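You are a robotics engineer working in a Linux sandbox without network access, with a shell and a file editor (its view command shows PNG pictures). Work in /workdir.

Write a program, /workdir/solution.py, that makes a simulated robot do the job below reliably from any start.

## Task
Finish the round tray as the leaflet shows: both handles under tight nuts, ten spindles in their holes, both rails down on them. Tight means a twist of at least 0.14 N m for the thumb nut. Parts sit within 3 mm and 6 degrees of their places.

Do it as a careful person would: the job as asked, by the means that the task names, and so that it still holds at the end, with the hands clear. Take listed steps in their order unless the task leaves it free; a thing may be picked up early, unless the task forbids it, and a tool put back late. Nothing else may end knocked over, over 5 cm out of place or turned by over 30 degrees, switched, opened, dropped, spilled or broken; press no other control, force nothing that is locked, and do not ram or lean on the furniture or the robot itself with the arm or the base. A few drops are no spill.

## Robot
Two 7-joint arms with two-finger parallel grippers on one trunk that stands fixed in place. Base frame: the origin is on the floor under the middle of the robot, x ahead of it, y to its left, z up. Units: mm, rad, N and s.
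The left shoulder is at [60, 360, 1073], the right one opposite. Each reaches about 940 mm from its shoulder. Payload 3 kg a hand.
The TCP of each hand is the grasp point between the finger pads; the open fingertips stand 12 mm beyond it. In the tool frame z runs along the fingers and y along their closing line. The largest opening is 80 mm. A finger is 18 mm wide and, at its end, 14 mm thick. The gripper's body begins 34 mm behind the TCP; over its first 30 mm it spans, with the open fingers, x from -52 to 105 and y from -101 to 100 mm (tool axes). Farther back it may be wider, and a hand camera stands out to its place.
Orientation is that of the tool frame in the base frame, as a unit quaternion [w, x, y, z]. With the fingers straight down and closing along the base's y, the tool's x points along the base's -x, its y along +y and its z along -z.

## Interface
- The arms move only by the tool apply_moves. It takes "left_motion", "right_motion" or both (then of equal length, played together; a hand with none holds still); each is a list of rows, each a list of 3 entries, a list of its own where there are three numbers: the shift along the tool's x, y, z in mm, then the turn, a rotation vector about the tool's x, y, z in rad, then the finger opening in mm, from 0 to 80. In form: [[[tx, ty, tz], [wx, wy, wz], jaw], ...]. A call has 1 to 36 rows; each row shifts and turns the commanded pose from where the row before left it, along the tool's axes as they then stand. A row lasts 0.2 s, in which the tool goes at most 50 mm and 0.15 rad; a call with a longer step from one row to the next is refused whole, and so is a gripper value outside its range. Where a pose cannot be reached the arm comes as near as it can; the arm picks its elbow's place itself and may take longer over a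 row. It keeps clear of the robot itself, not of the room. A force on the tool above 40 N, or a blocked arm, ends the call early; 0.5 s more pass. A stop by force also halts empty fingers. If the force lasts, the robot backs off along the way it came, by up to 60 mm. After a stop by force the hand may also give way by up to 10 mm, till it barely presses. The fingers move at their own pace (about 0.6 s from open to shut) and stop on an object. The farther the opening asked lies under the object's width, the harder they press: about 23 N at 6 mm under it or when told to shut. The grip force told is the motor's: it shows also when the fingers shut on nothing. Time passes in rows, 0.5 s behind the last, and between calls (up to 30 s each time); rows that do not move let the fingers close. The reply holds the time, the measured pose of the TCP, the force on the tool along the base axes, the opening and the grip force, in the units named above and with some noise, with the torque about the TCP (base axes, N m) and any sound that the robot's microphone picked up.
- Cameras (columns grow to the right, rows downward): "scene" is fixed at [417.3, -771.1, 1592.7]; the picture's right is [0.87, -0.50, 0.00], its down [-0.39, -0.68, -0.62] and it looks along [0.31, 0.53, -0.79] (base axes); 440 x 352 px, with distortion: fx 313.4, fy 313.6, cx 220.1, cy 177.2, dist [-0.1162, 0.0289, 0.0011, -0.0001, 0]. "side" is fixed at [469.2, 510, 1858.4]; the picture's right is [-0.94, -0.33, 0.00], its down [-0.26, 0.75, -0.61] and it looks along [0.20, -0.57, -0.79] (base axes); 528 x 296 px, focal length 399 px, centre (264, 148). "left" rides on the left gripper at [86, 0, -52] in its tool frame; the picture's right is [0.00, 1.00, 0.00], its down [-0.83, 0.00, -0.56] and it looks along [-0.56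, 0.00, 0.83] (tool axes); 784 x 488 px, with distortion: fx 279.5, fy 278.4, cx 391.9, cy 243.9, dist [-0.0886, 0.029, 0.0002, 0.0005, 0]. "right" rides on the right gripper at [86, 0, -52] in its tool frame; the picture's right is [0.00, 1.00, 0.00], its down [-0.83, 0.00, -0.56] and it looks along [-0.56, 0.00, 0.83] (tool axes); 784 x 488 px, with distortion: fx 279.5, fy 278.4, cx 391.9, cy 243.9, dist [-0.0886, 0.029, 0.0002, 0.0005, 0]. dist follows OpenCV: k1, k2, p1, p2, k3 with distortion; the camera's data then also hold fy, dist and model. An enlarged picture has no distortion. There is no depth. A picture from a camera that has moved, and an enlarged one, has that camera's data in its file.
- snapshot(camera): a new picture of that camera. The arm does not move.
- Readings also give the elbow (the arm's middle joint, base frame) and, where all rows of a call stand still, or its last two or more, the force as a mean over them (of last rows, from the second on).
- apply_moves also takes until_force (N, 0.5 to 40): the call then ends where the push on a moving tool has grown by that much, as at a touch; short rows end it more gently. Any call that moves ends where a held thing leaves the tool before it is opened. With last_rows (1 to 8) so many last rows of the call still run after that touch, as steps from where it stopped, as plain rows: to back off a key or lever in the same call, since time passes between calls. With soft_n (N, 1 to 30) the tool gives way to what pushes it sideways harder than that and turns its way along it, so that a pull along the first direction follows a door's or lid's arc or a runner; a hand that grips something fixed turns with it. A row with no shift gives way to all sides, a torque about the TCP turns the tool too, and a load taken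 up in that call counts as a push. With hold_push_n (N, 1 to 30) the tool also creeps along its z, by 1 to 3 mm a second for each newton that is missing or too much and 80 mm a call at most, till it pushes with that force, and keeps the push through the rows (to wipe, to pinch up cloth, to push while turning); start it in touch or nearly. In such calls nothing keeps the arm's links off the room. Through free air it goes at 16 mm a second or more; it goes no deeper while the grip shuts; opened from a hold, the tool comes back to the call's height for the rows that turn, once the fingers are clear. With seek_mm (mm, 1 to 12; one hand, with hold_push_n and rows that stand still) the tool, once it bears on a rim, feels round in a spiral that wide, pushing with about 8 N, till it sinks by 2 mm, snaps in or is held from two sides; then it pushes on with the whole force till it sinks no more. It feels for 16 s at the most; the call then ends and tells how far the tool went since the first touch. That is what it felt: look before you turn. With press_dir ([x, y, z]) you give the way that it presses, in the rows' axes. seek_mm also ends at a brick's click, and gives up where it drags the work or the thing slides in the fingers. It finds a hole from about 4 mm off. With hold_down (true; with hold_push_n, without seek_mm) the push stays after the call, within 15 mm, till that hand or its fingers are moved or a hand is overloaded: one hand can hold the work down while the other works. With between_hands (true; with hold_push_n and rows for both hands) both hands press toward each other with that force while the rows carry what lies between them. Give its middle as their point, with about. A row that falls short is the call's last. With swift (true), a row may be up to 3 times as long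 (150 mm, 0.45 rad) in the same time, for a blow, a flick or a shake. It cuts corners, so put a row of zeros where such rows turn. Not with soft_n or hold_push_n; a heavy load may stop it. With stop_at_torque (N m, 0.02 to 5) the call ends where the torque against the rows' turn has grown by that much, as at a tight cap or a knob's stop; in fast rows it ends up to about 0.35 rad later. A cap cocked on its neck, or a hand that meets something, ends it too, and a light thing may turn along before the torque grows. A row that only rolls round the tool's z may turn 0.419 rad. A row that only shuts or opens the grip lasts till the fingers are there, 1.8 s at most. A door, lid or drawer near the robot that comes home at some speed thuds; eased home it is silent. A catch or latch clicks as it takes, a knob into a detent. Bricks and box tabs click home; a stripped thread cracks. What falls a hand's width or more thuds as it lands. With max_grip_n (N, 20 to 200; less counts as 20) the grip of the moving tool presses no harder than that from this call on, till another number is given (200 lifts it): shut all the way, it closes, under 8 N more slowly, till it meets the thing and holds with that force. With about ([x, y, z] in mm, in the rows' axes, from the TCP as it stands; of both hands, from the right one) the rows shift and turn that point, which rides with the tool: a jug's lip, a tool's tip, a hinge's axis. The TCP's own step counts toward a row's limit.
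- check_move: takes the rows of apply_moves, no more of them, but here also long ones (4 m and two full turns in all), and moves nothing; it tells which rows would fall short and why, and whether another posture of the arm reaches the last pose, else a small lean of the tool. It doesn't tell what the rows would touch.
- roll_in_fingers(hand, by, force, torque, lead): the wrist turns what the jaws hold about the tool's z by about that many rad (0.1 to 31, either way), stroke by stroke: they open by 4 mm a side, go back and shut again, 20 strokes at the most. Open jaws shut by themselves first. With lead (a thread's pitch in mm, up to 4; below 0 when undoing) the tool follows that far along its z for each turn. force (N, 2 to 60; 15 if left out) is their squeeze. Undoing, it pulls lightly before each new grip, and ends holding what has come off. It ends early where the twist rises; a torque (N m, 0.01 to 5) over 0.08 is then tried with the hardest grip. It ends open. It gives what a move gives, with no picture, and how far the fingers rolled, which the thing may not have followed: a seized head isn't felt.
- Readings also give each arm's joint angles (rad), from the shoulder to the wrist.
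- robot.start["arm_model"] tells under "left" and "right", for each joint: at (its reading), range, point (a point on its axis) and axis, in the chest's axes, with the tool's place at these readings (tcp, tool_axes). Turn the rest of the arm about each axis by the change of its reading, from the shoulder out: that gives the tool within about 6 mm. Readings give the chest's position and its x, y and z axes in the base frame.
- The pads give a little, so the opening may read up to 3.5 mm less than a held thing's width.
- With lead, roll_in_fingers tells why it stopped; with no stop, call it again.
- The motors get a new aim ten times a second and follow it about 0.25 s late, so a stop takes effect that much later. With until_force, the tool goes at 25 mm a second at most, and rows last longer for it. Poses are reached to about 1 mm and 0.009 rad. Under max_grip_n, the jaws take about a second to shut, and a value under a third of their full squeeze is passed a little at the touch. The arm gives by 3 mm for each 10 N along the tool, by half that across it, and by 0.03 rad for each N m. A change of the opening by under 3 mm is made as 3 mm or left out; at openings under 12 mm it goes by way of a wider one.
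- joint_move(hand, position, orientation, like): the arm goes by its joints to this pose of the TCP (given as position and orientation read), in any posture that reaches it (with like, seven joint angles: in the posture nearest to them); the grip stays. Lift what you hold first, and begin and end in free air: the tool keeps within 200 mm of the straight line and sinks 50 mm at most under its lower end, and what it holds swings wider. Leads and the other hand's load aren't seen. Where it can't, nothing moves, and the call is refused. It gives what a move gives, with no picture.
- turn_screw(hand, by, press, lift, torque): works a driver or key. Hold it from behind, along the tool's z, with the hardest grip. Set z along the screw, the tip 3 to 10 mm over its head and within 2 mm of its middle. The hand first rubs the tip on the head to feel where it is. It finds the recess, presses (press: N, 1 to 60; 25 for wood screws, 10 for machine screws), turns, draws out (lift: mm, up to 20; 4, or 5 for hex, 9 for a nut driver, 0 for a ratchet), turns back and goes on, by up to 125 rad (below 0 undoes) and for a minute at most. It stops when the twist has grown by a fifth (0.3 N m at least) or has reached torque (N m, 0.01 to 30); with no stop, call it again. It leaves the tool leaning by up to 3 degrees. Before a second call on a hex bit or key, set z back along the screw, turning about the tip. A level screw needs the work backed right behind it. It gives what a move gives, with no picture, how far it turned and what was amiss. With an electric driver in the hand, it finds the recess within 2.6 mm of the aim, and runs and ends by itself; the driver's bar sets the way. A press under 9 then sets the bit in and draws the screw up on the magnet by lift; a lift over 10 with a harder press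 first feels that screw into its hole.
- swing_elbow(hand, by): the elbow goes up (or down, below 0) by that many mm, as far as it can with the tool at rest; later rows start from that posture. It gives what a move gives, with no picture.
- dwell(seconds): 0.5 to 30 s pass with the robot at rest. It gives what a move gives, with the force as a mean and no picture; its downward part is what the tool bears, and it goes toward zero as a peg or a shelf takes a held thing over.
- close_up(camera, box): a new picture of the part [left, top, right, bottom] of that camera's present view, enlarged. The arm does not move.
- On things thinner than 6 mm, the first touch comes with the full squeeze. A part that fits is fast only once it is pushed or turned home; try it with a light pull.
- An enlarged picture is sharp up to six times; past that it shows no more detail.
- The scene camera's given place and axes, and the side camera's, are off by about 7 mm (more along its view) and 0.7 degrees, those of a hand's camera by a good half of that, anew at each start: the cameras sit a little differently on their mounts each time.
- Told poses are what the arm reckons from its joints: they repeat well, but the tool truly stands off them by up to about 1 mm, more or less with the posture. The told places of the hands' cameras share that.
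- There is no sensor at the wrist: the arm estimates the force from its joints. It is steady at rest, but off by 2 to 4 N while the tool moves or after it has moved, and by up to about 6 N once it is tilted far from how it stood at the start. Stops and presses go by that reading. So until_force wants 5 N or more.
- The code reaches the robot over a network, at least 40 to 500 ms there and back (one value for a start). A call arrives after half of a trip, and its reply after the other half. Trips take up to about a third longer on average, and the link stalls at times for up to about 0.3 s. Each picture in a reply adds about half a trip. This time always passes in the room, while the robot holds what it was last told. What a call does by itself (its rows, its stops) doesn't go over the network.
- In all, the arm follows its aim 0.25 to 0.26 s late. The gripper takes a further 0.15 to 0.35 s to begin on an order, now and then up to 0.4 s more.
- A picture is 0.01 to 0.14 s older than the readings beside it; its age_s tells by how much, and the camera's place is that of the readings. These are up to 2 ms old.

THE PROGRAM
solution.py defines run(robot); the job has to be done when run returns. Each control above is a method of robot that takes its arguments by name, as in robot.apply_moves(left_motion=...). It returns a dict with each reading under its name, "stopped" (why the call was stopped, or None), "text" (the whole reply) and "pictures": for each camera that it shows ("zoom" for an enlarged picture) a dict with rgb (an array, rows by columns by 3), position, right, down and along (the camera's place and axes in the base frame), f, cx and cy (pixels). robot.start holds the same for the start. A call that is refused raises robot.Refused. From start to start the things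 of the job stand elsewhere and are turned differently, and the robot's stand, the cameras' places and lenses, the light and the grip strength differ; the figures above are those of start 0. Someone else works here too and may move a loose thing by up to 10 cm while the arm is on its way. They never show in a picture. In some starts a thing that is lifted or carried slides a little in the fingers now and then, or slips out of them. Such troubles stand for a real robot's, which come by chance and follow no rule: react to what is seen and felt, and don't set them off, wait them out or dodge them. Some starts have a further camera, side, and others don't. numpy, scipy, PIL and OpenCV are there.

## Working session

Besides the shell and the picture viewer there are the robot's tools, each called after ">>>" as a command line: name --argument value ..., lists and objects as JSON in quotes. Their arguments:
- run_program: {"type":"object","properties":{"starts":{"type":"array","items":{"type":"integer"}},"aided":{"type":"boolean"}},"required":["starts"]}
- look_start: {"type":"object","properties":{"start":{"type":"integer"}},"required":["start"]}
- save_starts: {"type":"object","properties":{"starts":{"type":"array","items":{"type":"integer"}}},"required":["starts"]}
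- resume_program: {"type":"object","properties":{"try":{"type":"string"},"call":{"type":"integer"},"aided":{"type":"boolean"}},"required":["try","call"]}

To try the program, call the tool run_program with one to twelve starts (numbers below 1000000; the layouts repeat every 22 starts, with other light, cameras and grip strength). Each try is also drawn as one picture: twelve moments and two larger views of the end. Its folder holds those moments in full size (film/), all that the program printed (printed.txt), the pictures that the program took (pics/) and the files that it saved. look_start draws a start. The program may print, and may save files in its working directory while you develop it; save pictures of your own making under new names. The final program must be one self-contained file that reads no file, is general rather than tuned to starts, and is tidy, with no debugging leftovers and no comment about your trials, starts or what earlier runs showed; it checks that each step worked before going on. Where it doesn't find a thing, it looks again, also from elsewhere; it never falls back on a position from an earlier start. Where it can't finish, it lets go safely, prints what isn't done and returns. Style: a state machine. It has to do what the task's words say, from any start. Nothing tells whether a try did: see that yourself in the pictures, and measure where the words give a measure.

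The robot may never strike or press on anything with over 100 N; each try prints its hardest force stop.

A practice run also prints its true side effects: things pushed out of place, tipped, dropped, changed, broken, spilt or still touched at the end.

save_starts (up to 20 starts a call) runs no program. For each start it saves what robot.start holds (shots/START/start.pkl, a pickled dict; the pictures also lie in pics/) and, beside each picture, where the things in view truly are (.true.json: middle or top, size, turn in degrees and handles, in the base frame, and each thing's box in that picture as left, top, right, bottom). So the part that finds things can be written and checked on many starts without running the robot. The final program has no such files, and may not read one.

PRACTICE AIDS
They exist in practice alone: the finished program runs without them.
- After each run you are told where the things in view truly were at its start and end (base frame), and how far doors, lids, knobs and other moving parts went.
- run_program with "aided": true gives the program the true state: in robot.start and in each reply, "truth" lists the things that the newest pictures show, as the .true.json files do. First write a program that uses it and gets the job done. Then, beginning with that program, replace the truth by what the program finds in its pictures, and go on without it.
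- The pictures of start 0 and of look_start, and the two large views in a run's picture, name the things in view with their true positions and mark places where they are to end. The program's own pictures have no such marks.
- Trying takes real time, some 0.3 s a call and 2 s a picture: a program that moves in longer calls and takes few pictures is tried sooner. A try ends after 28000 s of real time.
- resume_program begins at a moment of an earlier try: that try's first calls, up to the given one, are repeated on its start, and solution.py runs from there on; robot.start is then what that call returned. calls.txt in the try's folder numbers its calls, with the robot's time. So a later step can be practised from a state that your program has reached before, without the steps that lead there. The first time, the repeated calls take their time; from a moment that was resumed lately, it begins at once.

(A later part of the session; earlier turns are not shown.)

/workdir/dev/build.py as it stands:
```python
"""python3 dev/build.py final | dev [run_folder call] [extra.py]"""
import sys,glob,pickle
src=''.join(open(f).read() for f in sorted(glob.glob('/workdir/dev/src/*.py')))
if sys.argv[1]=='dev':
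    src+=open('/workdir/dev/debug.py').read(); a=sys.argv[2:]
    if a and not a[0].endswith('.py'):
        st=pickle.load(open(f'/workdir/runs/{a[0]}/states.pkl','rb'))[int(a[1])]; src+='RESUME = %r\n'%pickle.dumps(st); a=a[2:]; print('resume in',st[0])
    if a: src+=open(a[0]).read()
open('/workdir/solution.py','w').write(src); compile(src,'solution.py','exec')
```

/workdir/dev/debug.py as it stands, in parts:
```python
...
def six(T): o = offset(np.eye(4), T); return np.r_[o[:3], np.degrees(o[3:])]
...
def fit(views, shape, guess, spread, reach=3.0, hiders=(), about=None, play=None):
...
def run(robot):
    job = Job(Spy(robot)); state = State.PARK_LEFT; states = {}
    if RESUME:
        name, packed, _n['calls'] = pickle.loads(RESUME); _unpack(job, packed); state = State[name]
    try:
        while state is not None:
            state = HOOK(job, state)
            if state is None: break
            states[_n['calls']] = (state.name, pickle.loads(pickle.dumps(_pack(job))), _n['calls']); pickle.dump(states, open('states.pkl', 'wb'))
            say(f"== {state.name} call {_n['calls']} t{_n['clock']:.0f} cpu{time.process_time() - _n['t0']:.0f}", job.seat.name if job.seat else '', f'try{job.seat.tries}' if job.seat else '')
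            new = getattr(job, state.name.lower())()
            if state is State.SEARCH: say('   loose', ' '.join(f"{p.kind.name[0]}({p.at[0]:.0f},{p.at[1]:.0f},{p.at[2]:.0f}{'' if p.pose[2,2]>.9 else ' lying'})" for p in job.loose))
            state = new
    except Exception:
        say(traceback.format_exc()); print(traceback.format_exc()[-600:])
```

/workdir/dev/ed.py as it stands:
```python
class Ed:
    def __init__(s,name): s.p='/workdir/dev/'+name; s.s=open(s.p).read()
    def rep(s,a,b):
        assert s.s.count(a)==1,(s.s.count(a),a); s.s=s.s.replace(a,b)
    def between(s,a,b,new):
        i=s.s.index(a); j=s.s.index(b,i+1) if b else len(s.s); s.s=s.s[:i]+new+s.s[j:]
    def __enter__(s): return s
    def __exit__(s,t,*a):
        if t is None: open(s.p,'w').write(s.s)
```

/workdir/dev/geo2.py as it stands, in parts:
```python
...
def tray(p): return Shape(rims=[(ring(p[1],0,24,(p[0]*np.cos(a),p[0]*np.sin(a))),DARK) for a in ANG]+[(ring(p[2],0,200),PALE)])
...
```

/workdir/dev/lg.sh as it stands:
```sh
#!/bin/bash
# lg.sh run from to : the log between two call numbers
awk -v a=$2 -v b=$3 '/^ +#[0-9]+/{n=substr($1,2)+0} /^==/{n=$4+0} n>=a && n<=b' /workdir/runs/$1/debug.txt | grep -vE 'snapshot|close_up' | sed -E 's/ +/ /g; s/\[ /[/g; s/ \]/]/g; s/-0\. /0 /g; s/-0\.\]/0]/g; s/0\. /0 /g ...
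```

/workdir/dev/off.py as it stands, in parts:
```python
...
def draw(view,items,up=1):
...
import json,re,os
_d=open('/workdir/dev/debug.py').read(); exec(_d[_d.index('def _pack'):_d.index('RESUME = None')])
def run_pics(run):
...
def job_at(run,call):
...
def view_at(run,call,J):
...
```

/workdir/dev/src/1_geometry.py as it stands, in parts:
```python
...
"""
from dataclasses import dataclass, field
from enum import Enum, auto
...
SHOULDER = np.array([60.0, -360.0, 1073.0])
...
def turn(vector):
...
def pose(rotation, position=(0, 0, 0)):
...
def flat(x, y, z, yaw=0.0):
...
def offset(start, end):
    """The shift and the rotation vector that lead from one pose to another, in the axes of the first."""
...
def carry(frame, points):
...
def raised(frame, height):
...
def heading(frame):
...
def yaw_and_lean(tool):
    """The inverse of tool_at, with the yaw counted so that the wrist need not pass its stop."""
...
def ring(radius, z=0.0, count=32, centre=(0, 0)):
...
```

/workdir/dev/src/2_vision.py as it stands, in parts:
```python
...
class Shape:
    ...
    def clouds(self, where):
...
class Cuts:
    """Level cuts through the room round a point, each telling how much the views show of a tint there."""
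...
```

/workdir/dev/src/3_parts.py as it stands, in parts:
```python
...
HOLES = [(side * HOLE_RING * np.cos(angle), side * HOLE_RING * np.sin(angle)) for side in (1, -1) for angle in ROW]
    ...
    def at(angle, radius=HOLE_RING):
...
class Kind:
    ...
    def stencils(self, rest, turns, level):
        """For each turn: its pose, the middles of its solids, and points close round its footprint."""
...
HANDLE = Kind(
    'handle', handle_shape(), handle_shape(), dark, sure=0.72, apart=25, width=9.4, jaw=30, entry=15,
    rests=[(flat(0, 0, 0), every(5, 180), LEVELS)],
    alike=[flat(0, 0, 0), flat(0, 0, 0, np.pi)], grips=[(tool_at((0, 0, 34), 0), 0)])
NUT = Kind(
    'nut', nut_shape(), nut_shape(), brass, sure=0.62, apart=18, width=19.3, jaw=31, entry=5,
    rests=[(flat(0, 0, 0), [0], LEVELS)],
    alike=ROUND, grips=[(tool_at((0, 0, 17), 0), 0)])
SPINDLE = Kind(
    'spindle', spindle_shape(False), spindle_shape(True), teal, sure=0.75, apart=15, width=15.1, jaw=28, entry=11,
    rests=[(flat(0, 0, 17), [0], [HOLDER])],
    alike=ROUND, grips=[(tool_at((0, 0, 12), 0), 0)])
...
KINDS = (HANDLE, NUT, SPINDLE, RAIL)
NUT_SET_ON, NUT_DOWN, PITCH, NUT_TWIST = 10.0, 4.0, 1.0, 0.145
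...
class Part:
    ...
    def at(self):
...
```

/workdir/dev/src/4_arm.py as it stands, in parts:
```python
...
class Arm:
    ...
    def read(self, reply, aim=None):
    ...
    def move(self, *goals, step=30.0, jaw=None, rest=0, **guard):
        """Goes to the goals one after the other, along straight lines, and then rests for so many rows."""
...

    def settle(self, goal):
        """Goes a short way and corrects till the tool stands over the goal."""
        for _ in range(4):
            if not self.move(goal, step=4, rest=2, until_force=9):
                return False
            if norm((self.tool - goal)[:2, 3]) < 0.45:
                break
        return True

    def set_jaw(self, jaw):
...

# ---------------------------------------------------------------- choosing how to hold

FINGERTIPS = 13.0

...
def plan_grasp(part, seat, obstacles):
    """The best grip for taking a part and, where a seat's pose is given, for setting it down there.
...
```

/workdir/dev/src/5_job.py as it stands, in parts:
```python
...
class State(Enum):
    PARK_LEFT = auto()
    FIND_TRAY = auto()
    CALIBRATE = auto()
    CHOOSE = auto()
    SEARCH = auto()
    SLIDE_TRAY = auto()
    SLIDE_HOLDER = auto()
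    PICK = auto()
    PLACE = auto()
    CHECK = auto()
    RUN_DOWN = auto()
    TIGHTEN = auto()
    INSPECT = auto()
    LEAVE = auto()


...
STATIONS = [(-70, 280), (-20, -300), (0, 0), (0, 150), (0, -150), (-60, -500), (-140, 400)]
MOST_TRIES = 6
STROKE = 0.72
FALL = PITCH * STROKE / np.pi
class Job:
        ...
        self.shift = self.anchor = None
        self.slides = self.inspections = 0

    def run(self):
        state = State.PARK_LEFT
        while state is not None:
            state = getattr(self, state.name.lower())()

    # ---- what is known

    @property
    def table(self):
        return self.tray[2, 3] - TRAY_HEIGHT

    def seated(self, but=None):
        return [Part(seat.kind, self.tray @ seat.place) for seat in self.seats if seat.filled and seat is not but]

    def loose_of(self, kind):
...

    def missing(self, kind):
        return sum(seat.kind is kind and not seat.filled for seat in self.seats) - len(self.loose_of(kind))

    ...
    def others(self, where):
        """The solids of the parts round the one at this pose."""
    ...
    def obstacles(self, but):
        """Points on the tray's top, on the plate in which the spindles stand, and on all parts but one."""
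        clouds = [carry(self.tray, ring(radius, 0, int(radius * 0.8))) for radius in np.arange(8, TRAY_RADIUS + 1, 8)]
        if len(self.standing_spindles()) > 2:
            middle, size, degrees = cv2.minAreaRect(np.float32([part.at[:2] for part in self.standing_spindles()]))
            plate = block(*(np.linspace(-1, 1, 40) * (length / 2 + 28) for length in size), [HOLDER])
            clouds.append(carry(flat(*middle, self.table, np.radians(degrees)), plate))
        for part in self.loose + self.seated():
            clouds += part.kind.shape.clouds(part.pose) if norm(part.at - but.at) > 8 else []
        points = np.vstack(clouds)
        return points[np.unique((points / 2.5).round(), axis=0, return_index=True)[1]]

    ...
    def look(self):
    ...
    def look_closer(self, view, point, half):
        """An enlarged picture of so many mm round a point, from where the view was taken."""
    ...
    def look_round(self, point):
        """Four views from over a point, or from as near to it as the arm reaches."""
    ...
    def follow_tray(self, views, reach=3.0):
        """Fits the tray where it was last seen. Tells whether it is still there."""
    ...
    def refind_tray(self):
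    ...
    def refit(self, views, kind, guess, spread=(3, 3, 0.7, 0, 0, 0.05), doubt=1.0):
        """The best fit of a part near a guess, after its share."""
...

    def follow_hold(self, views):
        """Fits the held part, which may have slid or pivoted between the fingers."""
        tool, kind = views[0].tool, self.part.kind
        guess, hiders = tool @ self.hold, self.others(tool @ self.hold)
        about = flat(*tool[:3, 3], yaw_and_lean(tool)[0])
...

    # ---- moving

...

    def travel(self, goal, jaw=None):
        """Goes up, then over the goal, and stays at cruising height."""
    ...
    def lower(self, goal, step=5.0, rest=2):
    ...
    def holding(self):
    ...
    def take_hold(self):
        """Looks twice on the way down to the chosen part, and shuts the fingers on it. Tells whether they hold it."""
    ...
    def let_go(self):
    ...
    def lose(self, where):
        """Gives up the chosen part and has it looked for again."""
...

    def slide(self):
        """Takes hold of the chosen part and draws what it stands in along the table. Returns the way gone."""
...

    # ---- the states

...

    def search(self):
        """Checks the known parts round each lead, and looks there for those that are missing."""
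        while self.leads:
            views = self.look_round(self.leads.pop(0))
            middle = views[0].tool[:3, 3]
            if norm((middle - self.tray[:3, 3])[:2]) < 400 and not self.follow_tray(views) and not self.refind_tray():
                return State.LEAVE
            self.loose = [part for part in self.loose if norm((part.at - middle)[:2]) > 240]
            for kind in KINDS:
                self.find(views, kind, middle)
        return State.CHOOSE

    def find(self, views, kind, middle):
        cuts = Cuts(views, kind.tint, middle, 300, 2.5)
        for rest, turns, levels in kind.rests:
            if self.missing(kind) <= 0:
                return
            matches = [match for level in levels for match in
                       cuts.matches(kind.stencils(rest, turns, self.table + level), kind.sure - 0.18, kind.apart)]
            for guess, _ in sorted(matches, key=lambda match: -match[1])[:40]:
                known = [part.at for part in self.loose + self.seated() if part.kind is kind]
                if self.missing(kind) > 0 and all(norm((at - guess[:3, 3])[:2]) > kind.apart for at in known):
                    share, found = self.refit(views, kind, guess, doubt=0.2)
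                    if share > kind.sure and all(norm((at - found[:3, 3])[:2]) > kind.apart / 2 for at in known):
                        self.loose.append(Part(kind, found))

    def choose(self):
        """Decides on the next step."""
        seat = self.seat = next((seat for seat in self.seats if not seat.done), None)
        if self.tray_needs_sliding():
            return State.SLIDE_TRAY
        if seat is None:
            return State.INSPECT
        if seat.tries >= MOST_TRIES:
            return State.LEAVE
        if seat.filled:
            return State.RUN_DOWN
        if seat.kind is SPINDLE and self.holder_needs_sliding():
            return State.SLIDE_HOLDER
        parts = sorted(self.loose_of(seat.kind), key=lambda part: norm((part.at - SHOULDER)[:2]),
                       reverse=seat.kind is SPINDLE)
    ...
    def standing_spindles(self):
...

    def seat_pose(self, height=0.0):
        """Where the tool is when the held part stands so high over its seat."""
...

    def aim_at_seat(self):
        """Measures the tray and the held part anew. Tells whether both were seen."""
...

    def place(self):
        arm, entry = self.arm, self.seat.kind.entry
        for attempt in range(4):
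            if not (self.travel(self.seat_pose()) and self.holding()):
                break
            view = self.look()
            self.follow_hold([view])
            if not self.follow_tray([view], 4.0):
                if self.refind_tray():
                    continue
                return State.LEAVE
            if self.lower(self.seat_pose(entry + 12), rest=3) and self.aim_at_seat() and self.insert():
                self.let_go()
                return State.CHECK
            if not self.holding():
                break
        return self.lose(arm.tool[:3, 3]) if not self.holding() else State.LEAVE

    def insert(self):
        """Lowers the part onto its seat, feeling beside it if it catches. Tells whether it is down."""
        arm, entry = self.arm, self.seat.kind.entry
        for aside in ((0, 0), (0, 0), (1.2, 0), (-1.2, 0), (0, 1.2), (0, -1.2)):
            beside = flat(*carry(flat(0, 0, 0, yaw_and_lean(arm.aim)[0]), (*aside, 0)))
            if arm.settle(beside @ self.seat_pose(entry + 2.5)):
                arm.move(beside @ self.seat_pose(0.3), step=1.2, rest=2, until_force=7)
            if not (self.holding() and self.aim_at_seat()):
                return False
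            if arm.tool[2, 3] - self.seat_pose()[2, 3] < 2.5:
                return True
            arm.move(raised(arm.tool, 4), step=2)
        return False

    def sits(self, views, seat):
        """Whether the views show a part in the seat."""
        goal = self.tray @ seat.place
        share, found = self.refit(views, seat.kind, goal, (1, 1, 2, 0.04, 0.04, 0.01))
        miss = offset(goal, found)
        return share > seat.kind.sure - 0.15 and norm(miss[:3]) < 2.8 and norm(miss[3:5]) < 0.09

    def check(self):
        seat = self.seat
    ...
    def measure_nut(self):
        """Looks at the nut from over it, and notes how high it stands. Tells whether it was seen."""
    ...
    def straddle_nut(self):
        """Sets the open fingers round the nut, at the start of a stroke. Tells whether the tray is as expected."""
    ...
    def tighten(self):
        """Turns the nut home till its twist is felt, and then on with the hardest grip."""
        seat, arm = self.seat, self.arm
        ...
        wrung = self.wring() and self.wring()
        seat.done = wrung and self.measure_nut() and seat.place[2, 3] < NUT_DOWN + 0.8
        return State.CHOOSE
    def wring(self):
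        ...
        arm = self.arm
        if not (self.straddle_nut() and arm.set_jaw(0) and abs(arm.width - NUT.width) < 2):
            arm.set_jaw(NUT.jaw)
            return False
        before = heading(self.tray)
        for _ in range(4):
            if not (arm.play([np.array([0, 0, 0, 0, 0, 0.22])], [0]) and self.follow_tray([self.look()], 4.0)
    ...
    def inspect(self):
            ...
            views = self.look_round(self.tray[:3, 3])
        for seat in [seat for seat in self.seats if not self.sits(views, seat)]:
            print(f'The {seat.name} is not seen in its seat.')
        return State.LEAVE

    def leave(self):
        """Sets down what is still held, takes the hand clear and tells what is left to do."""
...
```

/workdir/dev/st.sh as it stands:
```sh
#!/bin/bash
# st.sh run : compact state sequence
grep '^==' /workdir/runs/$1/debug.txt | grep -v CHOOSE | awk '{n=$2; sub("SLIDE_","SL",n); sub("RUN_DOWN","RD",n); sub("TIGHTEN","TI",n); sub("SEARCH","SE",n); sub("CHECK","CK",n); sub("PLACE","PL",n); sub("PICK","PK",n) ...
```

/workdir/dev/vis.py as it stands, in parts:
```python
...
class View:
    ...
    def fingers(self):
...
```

```bash
cd /workdir/dev; cp -r src /tmp/src_029; python3 - <<'E'
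exec(open('/workdir/dev/ed.py').read())
with Ed('src/1_geometry.py') as e:
    e.rep('import dataclass, field','import dataclass')
with Ed('src/4_arm.py') as e:
    e.between('    def settle(self, goal):','\n\n# ---------------------------------------------------------------- choosing','''    def set_jaw(self, jaw, **guard):
        return self.move(jaw=jaw, rest=2, **guard)
''')
with Ed('src/5_job.py') as e:
    e.rep('''    SLIDE_HOLDER = auto()
    PICK = auto()
''','''    PICK = auto()
    SLIDE_HOLDER = auto()
    LIFT = auto()
''')
    e.rep('MOST_TRIES = 6\n','MOST_TRIES, MOST_STEPS = 6, 500\n')
    e.between('    def run(self):','    # ---- what is known','''    def run(self):
        state = State.PARK_LEFT
        try:
            for _ in range(MOST_STEPS):
                if state is not State.LEAVE:
                    state = getattr(self, state.name.lower())()
        except self.robot.Refused as refusal:
            print(f'The robot refused a call: {refusal}')
        self.leave()

''')
    e.rep('''    def missing(self, kind):''','''    def racked(self):
        """The spindles that stand in their holder."""
        return [part for part in self.loose_of(SPINDLE) if abs(part.pose[2, 2]) > 0.97 and part.at[2] < self.tray[2, 3] + 8]

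    def missing(self, kind):''')
    e.rep('''        if len(self.standing_spindles()) > 2:
            middle, size, degrees = cv2.minAreaRect(np.float32([part.at[:2] for part in self.standing_spindles()]))''','''        if len(self.racked()) > 2:
            middle, size, degrees = cv2.minAreaRect(np.float32([part.at[:2] for part in self.racked()]))''')
    e.between('    def follow_hold(self, views):','    # ---- moving','''    def follow_hold(self, views, shape):
        """Fits the held part, which may have slid or pivoted between the fingers."""
        tool, kind = views[0].tool, self.part.kind
        guess, hiders = tool @ self.hold, self.others(tool @ self.hold)
        about = flat(*tool[:3, 3], yaw_and_lean(tool)[0])
        roll, more = (0.03, 0.12) if kind is HANDLE else (0.008, 0.01)
        best, share = fit(views, shape, guess, (1, 0.6, 0.3, roll, 0.015, 0.008), 2.0, hiders, about)
        for drop in (0, 3, 6, 10) if share < kind.sure + 0.12 else ():
            found, other = fit(views, shape, raised(guess, -drop), (3, 1, 3, more, 0.12, 0.02), 3.5, hiders, about)
            if other > share + 0.06:
                best, share = found, other
        if share > kind.sure - 0.15:
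            self.hold = inv(tool) @ best
        return share > kind.sure - 0.15

    def look_at_hold(self):
        views = [self.look()]
        if self.part.kind in (NUT, SPINDLE):
            views.append(self.look_closer(views[0], carry(views[0].tool, (0, 0, 12)), 30))
        return views

    def sits(self, views, seat):
        """Whether the views show a part in the seat."""
        goal = self.tray @ seat.place
        share, found = self.refit(views, seat.kind, goal, (1, 1, 2, 0.04, 0.04, 0.01))
        miss = offset(goal, found)
        return bool(share > seat.kind.sure - 0.15 and norm(miss[:3]) < 2.4 and norm(miss[3:5]) < 0.09)

    def find(self, views, kind, middle):
        """Looks for missing parts of a kind that rest on something level."""
        cuts = Cuts(views, kind.tint, middle, 300, 2.5)
        for rest, turns, levels in kind.rests:
            if self.missing(kind) <= 0:
                return
            matches = [match for level in levels for match in
                       cuts.matches(kind.stencils(rest, turns, self.table + level), kind.sure - 0.18, kind.apart)]
            for guess, _ in sorted(matches, key=lambda match: -match[1])[:40]:
                known = [part.at for part in self.loose + self.seated() if part.kind is kind]
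                if self.missing(kind) > 0 and all(norm((at - guess[:3, 3])[:2]) > kind.apart for at in known):
                    share, found = self.refit(views, kind, guess, doubt=0.2)
                    if share > kind.sure and all(norm((at - found[:3, 3])[:2]) > kind.apart / 2 for at in known):
                        self.loose.append(Part(kind, found))

    def find_cocked(self, views, seat):
        """Looks for a part that hangs askew on its seat."""
        kind, goal = seat.kind, self.tray @ seat.place
        corners = np.vstack(kind.shape.clouds(goal))
        foot = flat(*goal[:2, 3], corners[:, 2].min())
        tilt = min(10 / norm(corners[:, :2] - goal[:2, 3], axis=1).max(), 0.3)
        tilts = [(0, 0, 0), *ring(tilt, 0, 8)]
        guesses = [foot @ pose(turn(way), (0, 0, kind.entry * lift)) @ inv(foot) @ goal
                   for way in tilts for lift in (0.2, 0.7)]
        fits = [fit(views, kind.shape, guess, (2, 2, 3, tilt / 2, tilt / 2, 0.02), 4.0, self.hiders(goal))
                for guess in guesses]
        found, share = max(fits, key=lambda result: result[1])
        if share > kind.sure:
            self.loose.append(Part(kind, found))

''')
    e.between('    def slide(self):','    # ---- the states','''    def draw(self):
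        """Draws what is held along the table, and backs off to take the load off it. Returns the way gone."""
        start = self.arm.tool[:3, 3]
        self.arm.move(flat(*self.shift) @ self.arm.aim, step=3, rest=2, until_force=22)
        self.arm.move(flat(*-1.5 * self.shift / norm(self.shift)) @ self.arm.tool, rest=1)
        return (self.arm.tool[:3, 3] - start) * (1, 1, 0)

    def choose_grasp(self, part, seat=None):
        """Plans how to hold a part. One that is to be pushed away must still be in reach there."""
        away = flat(0 if self.shift is None else max(self.shift[0], 0), 0, 0)
        goal = None if seat is None else self.tray @ seat.place
        plan = plan_grasp(Part(part.kind, away @ part.pose), goal, self.obstacles(part))
        if plan is not None:
            self.part, part.pose, self.twist, self.grip = part, inv(away) @ plan[0], *plan[1:]
        return plan is not None

''')
    e.between('    def search(self):','    def seat_pose(self','''    def search(self):
        """Looks round each lead, and finds the parts there anew."""
        while self.leads:
            views = self.look_round(self.leads.pop(0))
            middle = views[0].tool[:3, 3]
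            aside = norm((middle - self.tray[:3, 3])[:2])
            if aside < 400 and not self.follow_tray(views) and not self.refind_tray():
                return State.LEAVE
            self.loose = [part for part in self.loose if norm((part.at - middle)[:2]) > 240]
            if aside < 200 and self.seat is not None and not self.seat.filled and self.missing(self.seat.kind) > 0:
                self.find_cocked(views, self.seat)
            for kind in KINDS:
                self.find(views, kind, middle)
        return State.CHOOSE

    def choose(self):
        """Decides on the next step."""
        seat = self.seat = next((seat for seat in self.seats if not seat.done), None)
        if self.leads:
            return State.SEARCH
        self.shift = self.tray_shift()
        if self.shift is not None:
            return State.SLIDE_TRAY
        if seat is None:
            return State.INSPECT
        if seat.tries >= MOST_TRIES:
            return State.LEAVE
        if seat.filled:
            return State.RUN_DOWN
        for part, self.shift in self.candidates(seat):
            if self.choose_grasp(part, seat):
                return State.PICK
        if self.searches >= len(STATIONS):
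            return State.LEAVE
        self.leads.append(self.home[:3, 3] + (*STATIONS[self.searches], 0))
        self.searches += 1
        return State.SEARCH

    def candidates(self, seat):
        """The parts that might fill a seat, best first, each with the way that its holder is to be drawn.

        A part that blocks the seat comes first. The holder is drawn within reach by the first of its spindles and
        pushed back by the last, both near its middle."""
        racked = self.racked() if seat.kind is SPINDLE else []
        parts = [part for part in self.loose_of(seat.kind) if part not in racked]
        blocking = [part for part in parts if norm((part.pose - self.tray @ seat.place)[:2, 3]) < 20]
        parts = blocking or sorted(parts, key=lambda part: norm((part.at - SHOULDER)[:2]))
        if blocking or not racked:
            return [(part, None) for part in parts]
        if self.anchor is None:
            self.anchor = np.mean([part.at for part in racked], axis=0) - (35, 0, 0)
        racked.sort(key=lambda part: norm(part.at - self.anchor))
        shift = self.holder_shift(racked)
        farthest = sorted(racked[1:], key=lambda part: -norm((part.at - SHOULDER)[:2]))
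        drawing = [] if shift is None else [(part, shift) for part in racked]
        return drawing + [(part, None) for part in parts + farthest + racked[:1]]

    def holder_shift(self, racked):
        spare = min(SHOULDER[0] + np.sqrt(max(845 ** 2 - (part.at[1] - SHOULDER[1]) ** 2, 0)) - part.at[0]
                    for part in racked)
        if len(racked) == 1 and self.holder_slid[0] < -20:
            return np.array([min(-self.holder_slid[0], spare), -self.holder_slid[1], 0]) if spare > 5 else None
        way = min(12 - spare, self.anchor[0] - SHOULDER[0] - 560)
        return np.array([-way, 0, 0]) if spare < 0 and way > 12 else None

    def tray_shift(self):
        """The far seats are out of reach till the tray is drawn nearer; afterwards it goes back."""
        if self.slides >= 8 or not all(seat.done for seat in self.seats[:4]):
            return None
        if all(seat.done for seat in self.seats if seat.place[0, 3] > 0):
            return -self.tray_slid if norm(self.tray_slid) > 20 else None
        excess = max(norm((carry(self.tray, (*hole, 0)) - SHOULDER)[:2]) for hole in HOLES) - 780
        return np.array([-excess - 16, 0, 0]) if excess > 0 else None

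    def slide_tray(self):
        """Draws the tray by the handle whose pull turns it the straighter."""
        self.slides += 1
        handles = [part for part in self.seated() if part.kind is HANDLE]
        turning = np.sign(self.shift[0]) * (heading(self.tray) - heading(self.home) + 0.01)
        handles.sort(key=lambda part: -turning * part.at[1])
        before = self.tray[:3, 3]
        held = any(self.choose_grasp(handle) for handle in handles) and self.take_hold()
        if held:
            self.tray = flat(*self.draw()) @ self.tray
            self.let_go()
            self.arm.move(raised(self.arm.aim, 30), step=8)
        if not self.refind_tray():
            return State.LEAVE
        if held:
            self.tray_slid += (self.tray[:3, 3] - before) * (1, 1, 0)
        return State.CHOOSE

    def pick(self):
        self.seat.tries += 1
        if not self.take_hold():
            return self.lose(self.part.at)
        return State.LIFT if self.shift is None else State.SLIDE_HOLDER

    def slide_holder(self):
        """Draws the holder by the spindle in hand, which is not let go there: under load it would jump out."""
        way = self.draw()
        self.holder_slid, self.anchor = self.holder_slid + way, self.anchor + way
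        for part in self.racked():
            part.pose = flat(*way) @ part.pose
        if len(self.racked()) > 1:
            self.leads.append(self.anchor + (35, 0, 0))
        return State.LIFT

    def lift(self):
        self.loose.remove(self.part)
        if not (self.arm.move(raised(self.arm.aim, 15), step=3) and self.holding()):
            return self.lose(self.part.at)
        return State.PLACE

''')
    e.between('    def aim_at_seat(self):','    def check(self):','''    def place(self):
        """Brings the held part over its seat, sets it in and lets go."""
        for _ in range(4):
            if not (self.travel(self.seat_pose()) and self.holding()):
                break
            view = self.look()
            self.follow_hold([view], self.part.kind.held)
            if not self.follow_tray([view], 4.0):
                if not self.refind_tray():
                    return State.LEAVE
            elif self.insert():
                self.let_go()
                return State.CHECK
            if not self.holding():
                break
        return State.LEAVE if self.holding() else self.lose(self.arm.tool[:3, 3])

    def insert(self):
        """Aims anew and lowers the part, a little aside if it has caught before. Tells whether it is down."""
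        arm, kind = self.arm, self.seat.kind
        for aside in ((0, 0), (0, 0), (1.2, 0), (-1.2, 0), (0, 1), (0, -1)):
            if not (self.lower(self.seat_pose(kind.entry + 12), rest=3) and self.holding()):
                return False
            views = self.look_at_hold()
            if not (self.follow_hold(views, kind.held) and self.follow_tray(views[:1], 2.0)):
                return False
            beside = flat(*carry(flat(0, 0, 0, yaw_and_lean(arm.aim)[0]), (*aside, 0)))
            if self.lower(beside @ self.seat_pose(kind.entry + 3), step=4):
                arm.move(beside @ self.seat_pose(0.3), step=1.2, rest=2, until_force=7)
            if not (self.holding() and self.follow_hold(self.look_at_hold(), kind.shape)):
                return False
            if arm.tool[2, 3] - self.seat_pose()[2, 3] < 2.2:
                return True
            arm.move(raised(arm.tool, kind.entry + 3 - (arm.tool - self.seat_pose())[2, 3]), step=2)
        return False

''')
    e.rep("if not (self.straddle_nut() and arm.set_jaw(0) and abs(arm.width - NUT.width) < 2):\n            arm.set_jaw(NUT.jaw)\n            return False\n        before = heading(self.tray)\n        for _ in range(4):",
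          "held = self.straddle_nut() and arm.set_jaw(0, max_grip_n=30) and abs(arm.width - NUT.width) < 2\n        before = heading(self.tray)\n        for _ in range(4 if held else 0):")
    e.rep("        arm.set_jaw(NUT.jaw)\n        return True","        arm.set_jaw(NUT.jaw, max_grip_n=200)\n        return bool(held)")
    e.rep("and then on with the hardest grip.","and then on with a firm grip.")
    e.rep("seat.done = wrung and self.measure_nut() and seat.place[2, 3] < NUT_DOWN + 0.8","seat.done = wrung and self.measure_nut() and bool(seat.place[2, 3] < NUT_DOWN + 0.8)")
    e.rep('''        for seat in [seat for seat in self.seats if not self.sits(views, seat)]:
            print(f'The {seat.name} is not seen in its seat.')
        return State.LEAVE''','''        empty = [seat for seat in self.seats if not self.sits(views, seat)]
        for seat in empty:
            seat.filled = seat.done = False
        self.leads.append(self.tray[:3, 3])
        return State.CHOOSE if empty and self.inspections < 3 else State.LEAVE''')
with Ed('debug.py') as e:
    e.rep("if state is State.SEARCH: say","if state is State.LEAVE: break\n            if state is State.SEARCH: say")
E
sed -i 's/sub("PICK","PK",n);/sub("PICK","PK",n); if(n=="LIFT") next;/' st.sh
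cat > /tmp/t6.py <<'E'
exec(open('/workdir/dev/off.py').read())
run='029_start0'; J=job_at(run,777); views=[view_at(run,c,J) for c in (783,785,787,789)]
t=time.time(); n=len(J.loose); J.find_cocked(views,J.seat); print(time.time()-t,[ (six(p.pose), fit(views,SPINDLE.shape,p.pose,np.zeros(6),1.0)[1]) for p in J.loose[n:]], six(J.tray@J.seat.place))
J.shift=None
for p,s in J.candidates(J.seat):
    print(p.at,s,J.choose_grasp(p,J.seat), yaw_and_lean(p.pose@J.grip), yaw_and_lean(J.tray@J.seat.place@J.twist@J.grip))
# empty seats must give nothing
for k in (-1,-2,-3):
    n=len(J.loose); t=time.time(); J.find_cocked(views,J.seats[k]); print(J.seats[k].name,len(J.loose)-n,time.time()-t)
run='029_start5'; J=job_at(run,468); J.anchor=None
for p,J.shift in J.candidates(J.seat)[:2]: print(p.at,J.shift,J.choose_grasp(p,J.seat), yaw_and_lean(p.pose@J.grip), yaw_and_lean(J.tray@J.seat.place@J.twist@J.grip))
J.loose=[p for p in J.racked() if norm(p.at[:2]-(816,42))<9]; way=np.array([-112,0,0.]); J.loose[0].pose=flat(*way)@J.loose[0].pose; J.holder_slid=way; J.anchor=J.anchor+way; J.seat=J.seats[-2]; J.tray=J.home
for p,J.shift in J.candidates(J.seat)[:2]: print(p.at,J.shift,J.choose_grasp(p,J.seat), yaw_and_lean(p.pose@J.grip), yaw_and_lean(J.tray@J.seat.place@J.twist@J.grip))
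E
python3 /tmp/t6.py
```

```text
2.0887396335601807 [(array([ 591.6 , -274.51,  781.27,   14.83,    3.07,    2.37]), 0.907563025210084)] [ 590.41 -268.79  776.45    0.     -0.      2.88]
[ 591.6  -274.51  781.27] None True (np.float64(1.612426206577232), array([-0.06,  0.26])) (np.float64(1.621102043635939), array([0., 0.]))
near rail 0 4.490758657455444
near spindle 5 0 2.2733266353607178
near spindle 4 0 2.190601110458374
[760.94  41.43 758.27] [-118.58    0.      0.  ] True (np.float64(0.5236831765125016), array([0.16, 0.09])) (np.float64(1.4681131277702608), array([0.02, 0.18]))
[816.03  41.84 758.33] [-118.58    0.      0.  ] True (np.float64(3.9267881299376075), array([0.34, 0.34])) (np.float64(1.46811312770688), array([-0.05, -0.48]))
[704.03  41.84 758.33] [99.31 -0.    0.  ] True (np.float64(0.5233960885470348), array([0.31, 0.18])) (np.float64(1.561836174732853), array([0.  , 0.36]))
[704.03  41.84 758.33] None True (np.float64(2.094192415339509), array([ 0., -0.])) (np.float64(1.561836174394514), array([ 0., -0.]))
```

```bash
cd /workdir/dev; python3 - <<'E'
exec(open('/workdir/dev/ed.py').read())
with Ed('src/5_job.py') as e:
    e.rep('''        state = State.PARK_LEFT
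        try:
            for _ in range(MOST_STEPS):
                if state is not State.LEAVE:
                    state = getattr(self, state.name.lower())()
''','''        state, steps = State.PARK_LEFT, 0
        try:
            while state is not State.LEAVE and steps < MOST_STEPS:
                state, steps = getattr(self, state.name.lower())(), steps + 1
''')
    e.rep("if spare < 0 and way > 12 else None","if spare < -8 and way > 12 else None")
E
cat > /tmp/h1.py <<'E'
def HOOK(job, state):
    if state is State.CHOOSE and not job.seats[0].done:
        for s in job.seats[:12]: s.done = True
    if state is State.CHOOSE and job.seats[13].done and len(job.racked()) > 1:
        keep = min(job.racked(), key=lambda p: norm(p.at - job.anchor))
        job.loose = [p for p in job.loose if p.kind is not SPINDLE or p is keep]
        job.obstacles = (lambda f: lambda but: f(but))(job.obstacles) if 0 else None
        del job.obstacles
    if state is State.CHOOSE and job.seats[14].done: return State.LEAVE
    return state
E
cd ..; python3 dev/build.py dev /tmp/h1.py
```

```text
(no output)
```

>>> run_program --starts '[0,5]'

```text
start 0: the program ran to its end; ended at 269 s after 122 calls; force stops 0; side effects: none; picture: runs/033_start0/film.png
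truly, at the start (base frame, mm): rose tray board middle [757.0, -256.0, 747.0], turned -87.0 degrees; spindle middle [872.0, 112.0, 758.0], turned -89.0 degrees; spindle middle [874.0, 47.0, 758.0], turned -89.0 degrees; spindle middle [875.0, -18.0, 758.0], turned -89.0 degrees; spindle middle [817.0, 111.0, 758.0], turned -89.0 degrees; spindle middle [819.0, 46.0, 758.0], turned -89.0 degrees; spindle middle [820.0, -19.0, 758.0], turned -89.0 degrees; spindle middle [762.0, 109.0, 758.0], turned -89.0 degrees; spindle middle [764.0, 44.0, 758.0], turned -89.0 degrees; spindle middle [765.0, -21.0, 758.0], turned -89.0 degrees; spindle middle [707.0, 108.0, 758.0], turned -89.0 degrees; curved rail middle [760.0, -493.0, 736.0], turned 4.0 degrees; bow handle middle [767.0, -600.0, 748.0], turned -86.0 degrees; curved rail middle [764.0, -545.0, 736.0], turned 4.0 degrees; bow handle middle [770.0, -645.0, 748.0], turned -86.0 degrees; thumb nut middle [654.0, 117.0, 739.0], turned 1.0 degrees
truly, at the end (base frame, mm): rose tray board middle [757.0, -257.0, 747.0], turned -87.0 degrees; spindle middle [621.0, -216.0, 777.0], turned 140.0 degrees; spindle middle [849.0, 51.0, 758.0], turned -88.0 degrees; spindle middle [851.0, -14.0, 758.0], turned -89.0 degrees; spindle middle [793.0, 114.0, 758.0], turned -88.0 degrees; spindle middle [615.0, -265.0, 777.0], turned -23.0 degrees; spindle middle [796.0, -15.0, 758.0], turned -89.0 degrees; spindle middle [738.0, 112.0, 758.0], turned -88.0 degrees; spindle middle [642.0, -171.0, 777.0], turned -10.0 degrees; spindle middle [741.0, -16.0, 758.0], turned -89.0 degrees; spindle middle [683.0, 111.0, 758.0], turned -88.0 degrees; curved rail middle [760.0, -493.0, 736.0], turned 4.0 degrees; bow handle middle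 [767.0, -600.0, 748.0], turned -86.0 degrees; curved rail middle [764.0, -545.0, 736.0], turned 4.0 degrees; bow handle middle [770.0, -645.0, 748.0], turned -86.0 degrees; thumb nut middle [630.0, 121.0, 739.0], turned 1.0 degrees
Not done: near spindle 4, near spindle 5, near rail.

start 5: the program ran to its end; ended at 280 s after 130 calls; force stops 0; side effects: none; picture: runs/033_start5/film.png
truly, at the start (base frame, mm): rose tray board middle [767.0, -246.0, 747.0], turned -91.0 degrees; spindle middle [870.0, 108.0, 758.0], turned -90.0 degrees; spindle middle [871.0, 43.0, 758.0], turned -90.0 degrees; spindle middle [871.0, -22.0, 758.0], turned -90.0 degrees; spindle middle [815.0, 107.0, 758.0], turned -90.0 degrees; spindle middle [816.0, 42.0, 758.0], turned -90.0 degrees; spindle middle [816.0, -23.0, 758.0], turned -90.0 degrees; spindle middle [760.0, 107.0, 758.0], turned -90.0 degrees; spindle middle [761.0, 42.0, 758.0], turned -90.0 degrees; spindle middle [761.0, -23.0, 758.0], turned -90.0 degrees; spindle middle [705.0, 107.0, 758.0], turned -90.0 degrees; curved rail middle [753.0, -507.0, 736.0], turned -12.0 degrees; bow handle middle [731.0, -613.0, 748.0], turned -102.0 degrees; curved rail middle [743.0, -558.0, 736.0], turned -12.0 degrees; bow handle middle [722.0, -657.0, 748.0], turned -102.0 degrees; thumb nut middle [652.0, 116.0, 739.0], turned 0.0 degrees
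truly, at the end (base frame, mm): rose tray board middle [767.0, -246.0, 747.0], turned -91.0 degrees; spindle middle [633.0, -196.0, 777.0], turned 135.0 degrees; spindle middle [850.0, 45.0, 758.0], turned -89.0 degrees; spindle middle [851.0, -20.0, 758.0], turned -90.0 degrees; spindle middle [794.0, 109.0, 758.0], turned -89.0 degrees; spindle middle [624.0, -245.0, 777.0], turned -15.0 degrees; spindle middle [796.0, -21.0, 758.0], turned -89.0 degrees; spindle middle [739.0, 107.0, 758.0], turned -89.0 degrees; spindle middle [658.0, -153.0, 777.0], turned -19.0 degrees; spindle middle [741.0, -21.0, 758.0], turned -90.0 degrees; spindle middle [684.0, 106.0, 758.0], turned -89.0 degrees; curved rail middle [753.0, -507.0, 736.0], turned -12.0 degrees; bow handle middle [731.0, -613.0, 748.0], turned -102.0 degrees; curved rail middle [743.0, -558.0, 736.0], turned -12.0 degrees; bow handle middle [722.0, -657.0, 748.0], turned -102.0 degrees; thumb nut middle [631.0, 116.0, 739.0], turned 1.0 degrees
Not done: near spindle 4, near spindle 5, near rail.
```

```bash
cd /workdir; for s in 0 5; do dev/st.sh 033_start$s; cat runs/033_start$s/printed.txt | cut -c1-300; done; dev/lg.sh 033_start5 35 62
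```

```text
PARK_LEFT0 FIND_TRAY1 CALIBRATE5 SE19 PK35 SLHOLDER42 PL46 CK58 SE61 PK70 PL79 CK91 PK94 SLHOLDER102 PL105 CK117 LEAVE120 
Not done: near spindle 4, near spindle 5, near rail.
PARK_LEFT0 FIND_TRAY1 CALIBRATE5 SE19 PK35 SLHOLDER42 PL46 CK58 SE61 PK70 PL79 CK91 PK94 SLHOLDER102 PL105 CK125 LEAVE128 
Not done: near spindle 4, near spindle 5, near rail.
 fit tray v4 r3.0 1.00 [767.5 -246.4 759.6] d [0.2 0 -0.1 0 0 0.1]
 marks 1.00
 loose n(652,66,730) n(652,116,729) n(653,16,729) n(653,-34,729) s(761,-24,759) s(871,-23,759) s(816,-23,759) s(760,106,759) s(871,42,759) s(816,42,75
== CHOOSE call 35 t83 cpu20 
== PICK call 35 t83 cpu20 near spindle 1 try0
 #36 t96 n23 [760.7 41.3 866.7] y0.53 [0.16 0.09] f [-0.4 0 0.1] w 28.2 
 fit spindle v1 r4.0 1.00 [760.5 41.5 758.5] d [-0.2 0.2 -0.1 0 0 0]
 #38 t100 n16 [760.6 41.2 800.9] y0.52 [0.16 0.09] f [-1.2 -0.7 -0.7] w 28.2 
 fit spindle v1 r4.0 0.93 [760.2 41.5 758.2] d [-0.3 0 -0.3 0 0 0.1]
 #40 t102 n3 [759.7 41.7 790.8] y0.52 [0.16 0.09] f [-0.6 -0.9 -0.2] w 28.2 
 #41 t104 n8 [760.3 41.8 770.6] y0.53 [0.16 0.09] f [-0.7 -0.8 1.5] w 28.2 
 #42 t106 n2 [760.4 41.7 770.7] y0.53 [0.16 0.09] f [-0.7 -0.7 1.5] w 15.2 g26 
== SLIDE_HOLDER call 42 t106 cpu21 near spindle 1 try1
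 #43 t114 n36 [656. 41.7 772.2] y0.53 [0.16 0.09] f [2.8 -0.5 2.9] w 15.2 g26 
 #44 t116 n6 [643.3 41.2 772.2] y0.53 [0.16 0.09] f [3.4 0.1 2.7] w 15.2 g26 
 #45 t117 n2 [643.4 41.2 772.1] y0.53 [0.16 0.09] f [1. 0 2.1] w 15.2 g26 
== LIFT call 45 t117 cpu21 near spindle 1 try1
 #46 t118 n5 [643.9 41.1 785.7] y0.53 [0.16 0.09] f [-1.3 0.8 -0.2] w 15.2 g26 
== PLACE call 46 t118 cpu21 near spindle 1 try1
 #47 t120 n5 [644. 41.5 866.] y0.53 [0.15 0.09] f [-0.2 -0.8 -0.3] w 15.2 g27 
 #48 t124 n15 [658.2 -153.6 865.8] y1.83 [-0.04 0.18] f [-0.3 0.9 -0.8] w 15.2 g27 
 fit spindle-held v1 r2.0 0.31 [658.4 -153.6 853.3] d [0.2 0.4 0 0.1 0 0]
 fit spindle-held v1 r3.5 0.36 [658.6 -153.8 853.7] d [0.4 0.2 0.4 0 -0.1 0]
 fit spindle-held v1 r3.5 0.27 [658.5 -154. 850.1] d [0.3 0 -0.1 -0.6 -0.2 0]
 fit spindle-held v1 r3.5 0.31 [658.1 -152.7 847.8] d [-0.1 1.3 0.5 2.3 0.5 0]
 fit spindle-held v1 r3.5 0.35 [659.2 -155.5 842.3] d [1. -1.5 -1. -2.9 -0.8 0]
 fit tray v1 r4.0 1.00 [767.3 -246.6 760] d [-0.3 -0.2 0.4 0 0 0]
 marks 1.00
 #50 t128 n14 [658.8 -153.5 812.1] y1.83 [-0.04 0.18] f [-0.9 0.2 -0.2] w 15.2 g26 
 fit spindle-held v2 r2.0 0.31 [658.2 -152.9 799.8] d [-0.3 1. 0.2 0.3 0.1 0]
 fit spindle-held v2 r3.5 0.98 [657.6 -152.1 799.9] d [-0.9 1.9 0.3 11.7 3.1 0]
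 fit spindle-held v2 r3.5 0.30 [657.6 -151.6 796.2] d [-0.9 2.4 -0.4 4.9 1.4 0]
 fit spindle-held v2 r3.5 0.26 [658.1 -153. 794.4] d [-0.4 1. 0.8 3.2 0.8 0]
 fit spindle-held v2 r3.5 0.38 [657.1 -150 787.2] d [-1.3 4. -2.4 5.1 1.5 0]
 fit tray v1 r2.0 1.00 [766.9 -246.5 759.8] d [-0.4 0.1 0.2 0 0 0]
 marks 1.00
 #53 t131 n5 [658.4 -152. 802.9] y1.82 [0 -0.03] f [-0.7 0.2 0.5] w 15.2 g26 
 #54 t135 n14 [658.3 -152.8 789.7] y1.82 [0.01 -0.03] f [-0.3 -0.5 2.1] w 15.2 g26 
 fit spindle-held v2 r2.0 0.97 [657.9 -154. 777.6] d [0 0 0 -0.1 -0.1 0]
 #57 t137 n2 [658.2 -152.8 789.7] y1.82 [0.01 -0.03] f [-0.2 -0.4 2.2] w 15.2 g26 
 #58 t139 n2 [658.2 -152.8 789.7] y1.82 [0 -0.03] f [-0.5 -0.4 0.4] w 28.2 
== CHECK call 58 t139 cpu22 near spindle 1 try1
 #59 t140 n4 [658.3 -152.9 809.4] y1.82 [0.01 -0.03] f [-0.3 -0.2 -1.] w 28.2 
 #60 t142 n5 [658.4 -152.5 834.1] y1.82 [0.01 -0.03] f [-0.1 0.2 0] w 28.2 
 fit tray v1 r3.0 0.98 [767. -246.1 759.4] d [0.1 0.4 -0.3 0 0 0.2]
 marks 0.99
 fit spindle v1 r4.0 0.95 [657.9 -153.3 776.3] d [-0.1 0.2 -0.1 0 0 0]
== CHOOSE call 61 t142 cpu22 near spindle 1 try0
== SEARCH call 61 t142 cpu22 near spindle 2 try0
 #62 t144 n2 [658.2 -153.5 865.8] y1.82 [0 -0.03] f [0.4 0.2 -0.6] w 28.2 
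```

```bash
cd /workdir; dev/lg.sh 033_start5 101 125 | grep -v marks; dev/lg.sh 033_start0 46 56 | grep held;  dev/lg.sh 033_start0 105 117 | grep held
```

```text
 #101 t227 n8 [704.2 45.4 770] y0.52 [0.32 0.18] f [-0.4 0.9 1.6] w 27.9 
 #102 t229 n2 [704.2 45.3 770.1] y0.52 [0.32 0.18] f [-0.3 0.9 1.7] w 15.2 g26 
== SLIDE_HOLDER call 102 t229 cpu27 near spindle 3 try1
 #103 t237 n35 [800.2 45.9 770.9] y0.53 [0.31 0.18] f [-5.4 -1.3 3.6] w 15.2 g26 
 #104 t238 n2 [800 45.8 770.9] y0.52 [0.32 0.18] f [1.5 0 1.4] w 15.2 g26 
== LIFT call 104 t238 cpu27 near spindle 3 try1
 #105 t240 n5 [799.3 46. 785.5] y0.53 [0.31 0.18] f [-0.7 0.8 0.4] w 15.2 g26 
== PLACE call 105 t240 cpu27 near spindle 3 try1
 #106 t241 n5 [798.6 46. 867.1] y0.53 [0.31 0.18] f [-0.6 -0.4 -0.9] w 15.2 g26 
 #107 t245 n17 [624.7 -244.9 867.8] y1.83 [-0.09 0.35] f [-0.7 0.1 1.3] w 15.2 g26 
 fit spindle-held v1 r2.0 0.37 [624. -245.3 855.9] d [-0.2 -0.2 0 -0.1 0.1 0]
 fit spindle-held v1 r3.5 0.77 [624.4 -247.3 855.9] d [0.2 -2.1 0 -3.3 -0.9 0]
 fit spindle-held v1 r3.5 0.69 [624. -245.6 853.7] d [-0.3 -0.5 0.8 -1. -0.2 0]
 fit spindle-held v1 r3.5 0.63 [623.6 -244.5 852.] d [-0.7 0.7 2.1 2.3 0.8 0]
 fit spindle-held v1 r3.5 0.33 [623.6 -244.9 847.1] d [-0.7 0.2 1.2 1.6 0.4 0]
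 fit tray v1 r4.0 0.97 [766.9 -246.3 759.6] d [0 0.1 0 0 0 0.1]
 #109 t250 n15 [624.3 -244.4 811.9] y1.83 [-0.11 0.41] f [-0.5 -1.4 1.2] w 15.2 g26 
 fit spindle-held v2 r2.0 0.82 [623.9 -246.3 800.3] d [0 -0.4 0.1 -0.2 0 0]
 fit spindle-held v2 r3.5 0.86 [623.8 -245.6 800.3] d [-0.1 0.2 0.1 -3.7 -1. 0]
 fit spindle-held v2 r3.5 0.86 [623.7 -245.6 800.3] d [-0.2 0.2 3.1 -3.8 -1. 0]
 fit spindle-held v2 r3.5 0.46 [623.8 -246.3 797.2] d [-0.1 -0.5 3. -0.7 -0.3 0]
 fit spindle-held v2 r3.5 0.42 [624.4 -247.8 789.5] d [0.5 -2. -0.7 -3.2 -1. 0.1]
 fit tray v1 r2.0 0.88 [766.7 -246.2 759.9] d [-0.1 0.2 0.2 0 0 0]
 #112 t253 n5 [623.5 -244. 802.9] y1.83 [-0.11 0.42] f [0.5 -1.2 0.2] w 15.2 g26 
 #113 t255 n14 [623.9 -243.9 799.6] y1.83 [-0.11 0.42] f [-1.2 -0.8 0.3] w 15.2 g26 STOP row 7 : the force on the tool changed by as much as was asked
 fit spindle-held v2 r2.0 0.80 [623.4 -244.8 787.8] d [-0.2 0.6 0.2 -0.2 0 0]
 fit spindle-held v2 r3.5 0.87 [623.4 -244.8 787.8] d [-0.2 0.7 0.2 -3.9 -0.9 0]
 fit spindle-held v2 r3.5 0.87 [623.4 -244.8 787.8] d [-0.2 0.7 3.2 -4. -0.9 0]
 fit spindle-held v2 r3.5 0.44 [624.3 -247.8 780.3] d [0.7 -2.3 -1.3 0 0.2 0]
 fit spindle-held v2 r3.5 0.43 [623.9 -246.8 779.7] d [0.3 -1.3 2.1 0.7 0.3 0]
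 #116 t258 n2 [623.8 -243.6 802.1] y1.83 [-0.11 0.42] f [-1.4 -1.1 0.4] w 15.2 g26 
 #117 t260 n5 [624.3 -245.2 812.] y1.83 [-0.12 0.48] f [-0.9 0.1 0.3] w 15.2 g26 
 fit spindle-held v2 r2.0 0.91 [623.3 -245.5 800.4] d [0.1 0.1 0 0 -0.1 0]
 fit tray v1 r2.0 0.83 [766.5 -246.2 760] d [-0.2 0 0.4 0 0 0]
 #120 t262 n5 [624.4 -245.1 803.1] y1.83 [-0.12 0.48] f [-0.8 0.1 0.8] w 15.2 g26 
 #121 t266 n14 [623.9 -245.2 788.8] y1.83 [-0.12 0.48] f [-1.3 -1.5 1.] w 15.2 g26 
 fit spindle-held v2 r2.0 0.84 [623.2 -245.5 777.2] d [-0.1 0 0 -0.2 0 0]
 fit spindle-held v2 r3.5 0.83 [623.2 -245.3 777.1] d [-0.1 0.2 -0.1 -1.2 -0.3 0]
 fit spindle-held v2 r3.5 0.83 [623.2 -245.3 777.1] d [-0.1 0.2 2.9 -1.3 -0.3 0]
 fit spindle-held v2 r3.5 0.48 [623.2 -244.7 773.8] d [-0.1 0.8 2.5 0.6 0.2 0]
 fit spindle-held v2 r3.5 0.42 [624. -248.2 767.5] d [0.7 -2.7 0.3 -2.2 -0.7 0]
 #124 t268 n2 [623.9 -245.2 788.9] y1.83 [-0.12 0.48] f [-1.3 -1.6 1.] w 15.2 g26 
 #125 t270 n2 [623.9 -245.2 788.9] y1.83 [-0.12 0.48] f [-1.3 -1.5 1.1] w 28.2 
== CHECK call 125 t270 cpu30 near spindle 3 try1
 fit spindle-held v1 r2.0 0.15 [641.7 -169.7 853.8] d [-0.1 0.1 0 0 0 0]
 fit spindle-held v1 r3.5 0.76 [640.9 -167.2 853.9] d [-0.9 2.6 0.1 4.5 1.5 0]
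 fit spindle-held v1 r3.5 0.30 [641.8 -170.2 848.6] d [0 -0.4 -2.2 -0.7 -0.2 0]
 fit spindle-held v1 r3.5 0.28 [641.5 -169.3 847.5] d [-0.3 0.5 -0.3 0.7 0.3 0]
 fit spindle-held v1 r3.5 0.26 [641.6 -169.8 842.4] d [-0.2 0 -1.4 -1.6 -0.5 0]
 fit spindle-held v2 r2.0 0.72 [642.2 -169.4 799.] d [-0.1 0.2 0 0.3 0.2 0]
 fit spindle-held v2 r3.5 0.97 [642.6 -171. 799.7] d [0.4 -1.4 0.7 4.9 1.5 0]
 fit spindle-held v2 r3.5 0.97 [642.6 -170.9 799.6] d [0.3 -1.3 3.6 4.8 1.5 0]
 fit spindle-held v2 r3.5 0.97 [642.5 -170.7 799.4] d [0.3 -1.1 6.3 4.9 1.6 0]
 fit spindle-held v2 r3.5 0.44 [642.5 -170.7 787.4] d [0.3 -1.1 -1.7 -3. -1.2 0]
 fit spindle-held v2 r2.0 0.97 [642.5 -169.9 777.] d [0 -0.2 0 -0.2 -0.1 0]
 fit spindle-held v1 r2.0 0.80 [614.1 -263.9 854.] d [-0.3 -0.8 -0.2 -0.3 0.1 0]
 fit spindle-held v1 r3.5 0.80 [614.1 -263.9 854.] d [-0.3 -0.8 -0.1 -2.1 0 0]
 fit spindle-held v1 r3.5 0.80 [614.1 -263.8 854.] d [-0.3 -0.7 2.8 -1.9 0 0]
 fit spindle-held v1 r3.5 0.72 [614. -262.4 853.] d [-0.4 0.7 4.9 -0.7 0.1 0]
 fit spindle-held v1 r3.5 0.17 [614.3 -262. 845.2] d [-0.1 1.1 1. 1.8 0.1 0]
 fit spindle-held v2 r2.0 0.88 [614.6 -263.9 800.3] d [-0.1 -0.2 0.1 -0.2 0.2 0]
 fit spindle-held v2 r2.0 0.86 [614.6 -264.7 777.4] d [0.1 -0.1 0.1 -0.2 0 0]
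 fit spindle-held v2 r3.5 0.84 [614.6 -264.9 777.6] d [0.1 -0.4 0.3 -1.7 0 0]
 fit spindle-held v2 r3.5 0.85 [614.6 -264.9 777.6] d [0.1 -0.4 3.3 -1.6 0 0]
 fit spindle-held v2 r3.5 0.80 [614.6 -264.4 777.4] d [0.1 0.1 6.1 -1.5 0 0.1]
 fit spindle-held v2 r3.5 0.28 [614.6 -266.7 767.4] d [0.1 -2.2 0.1 -2.4 -0.2 0]
```

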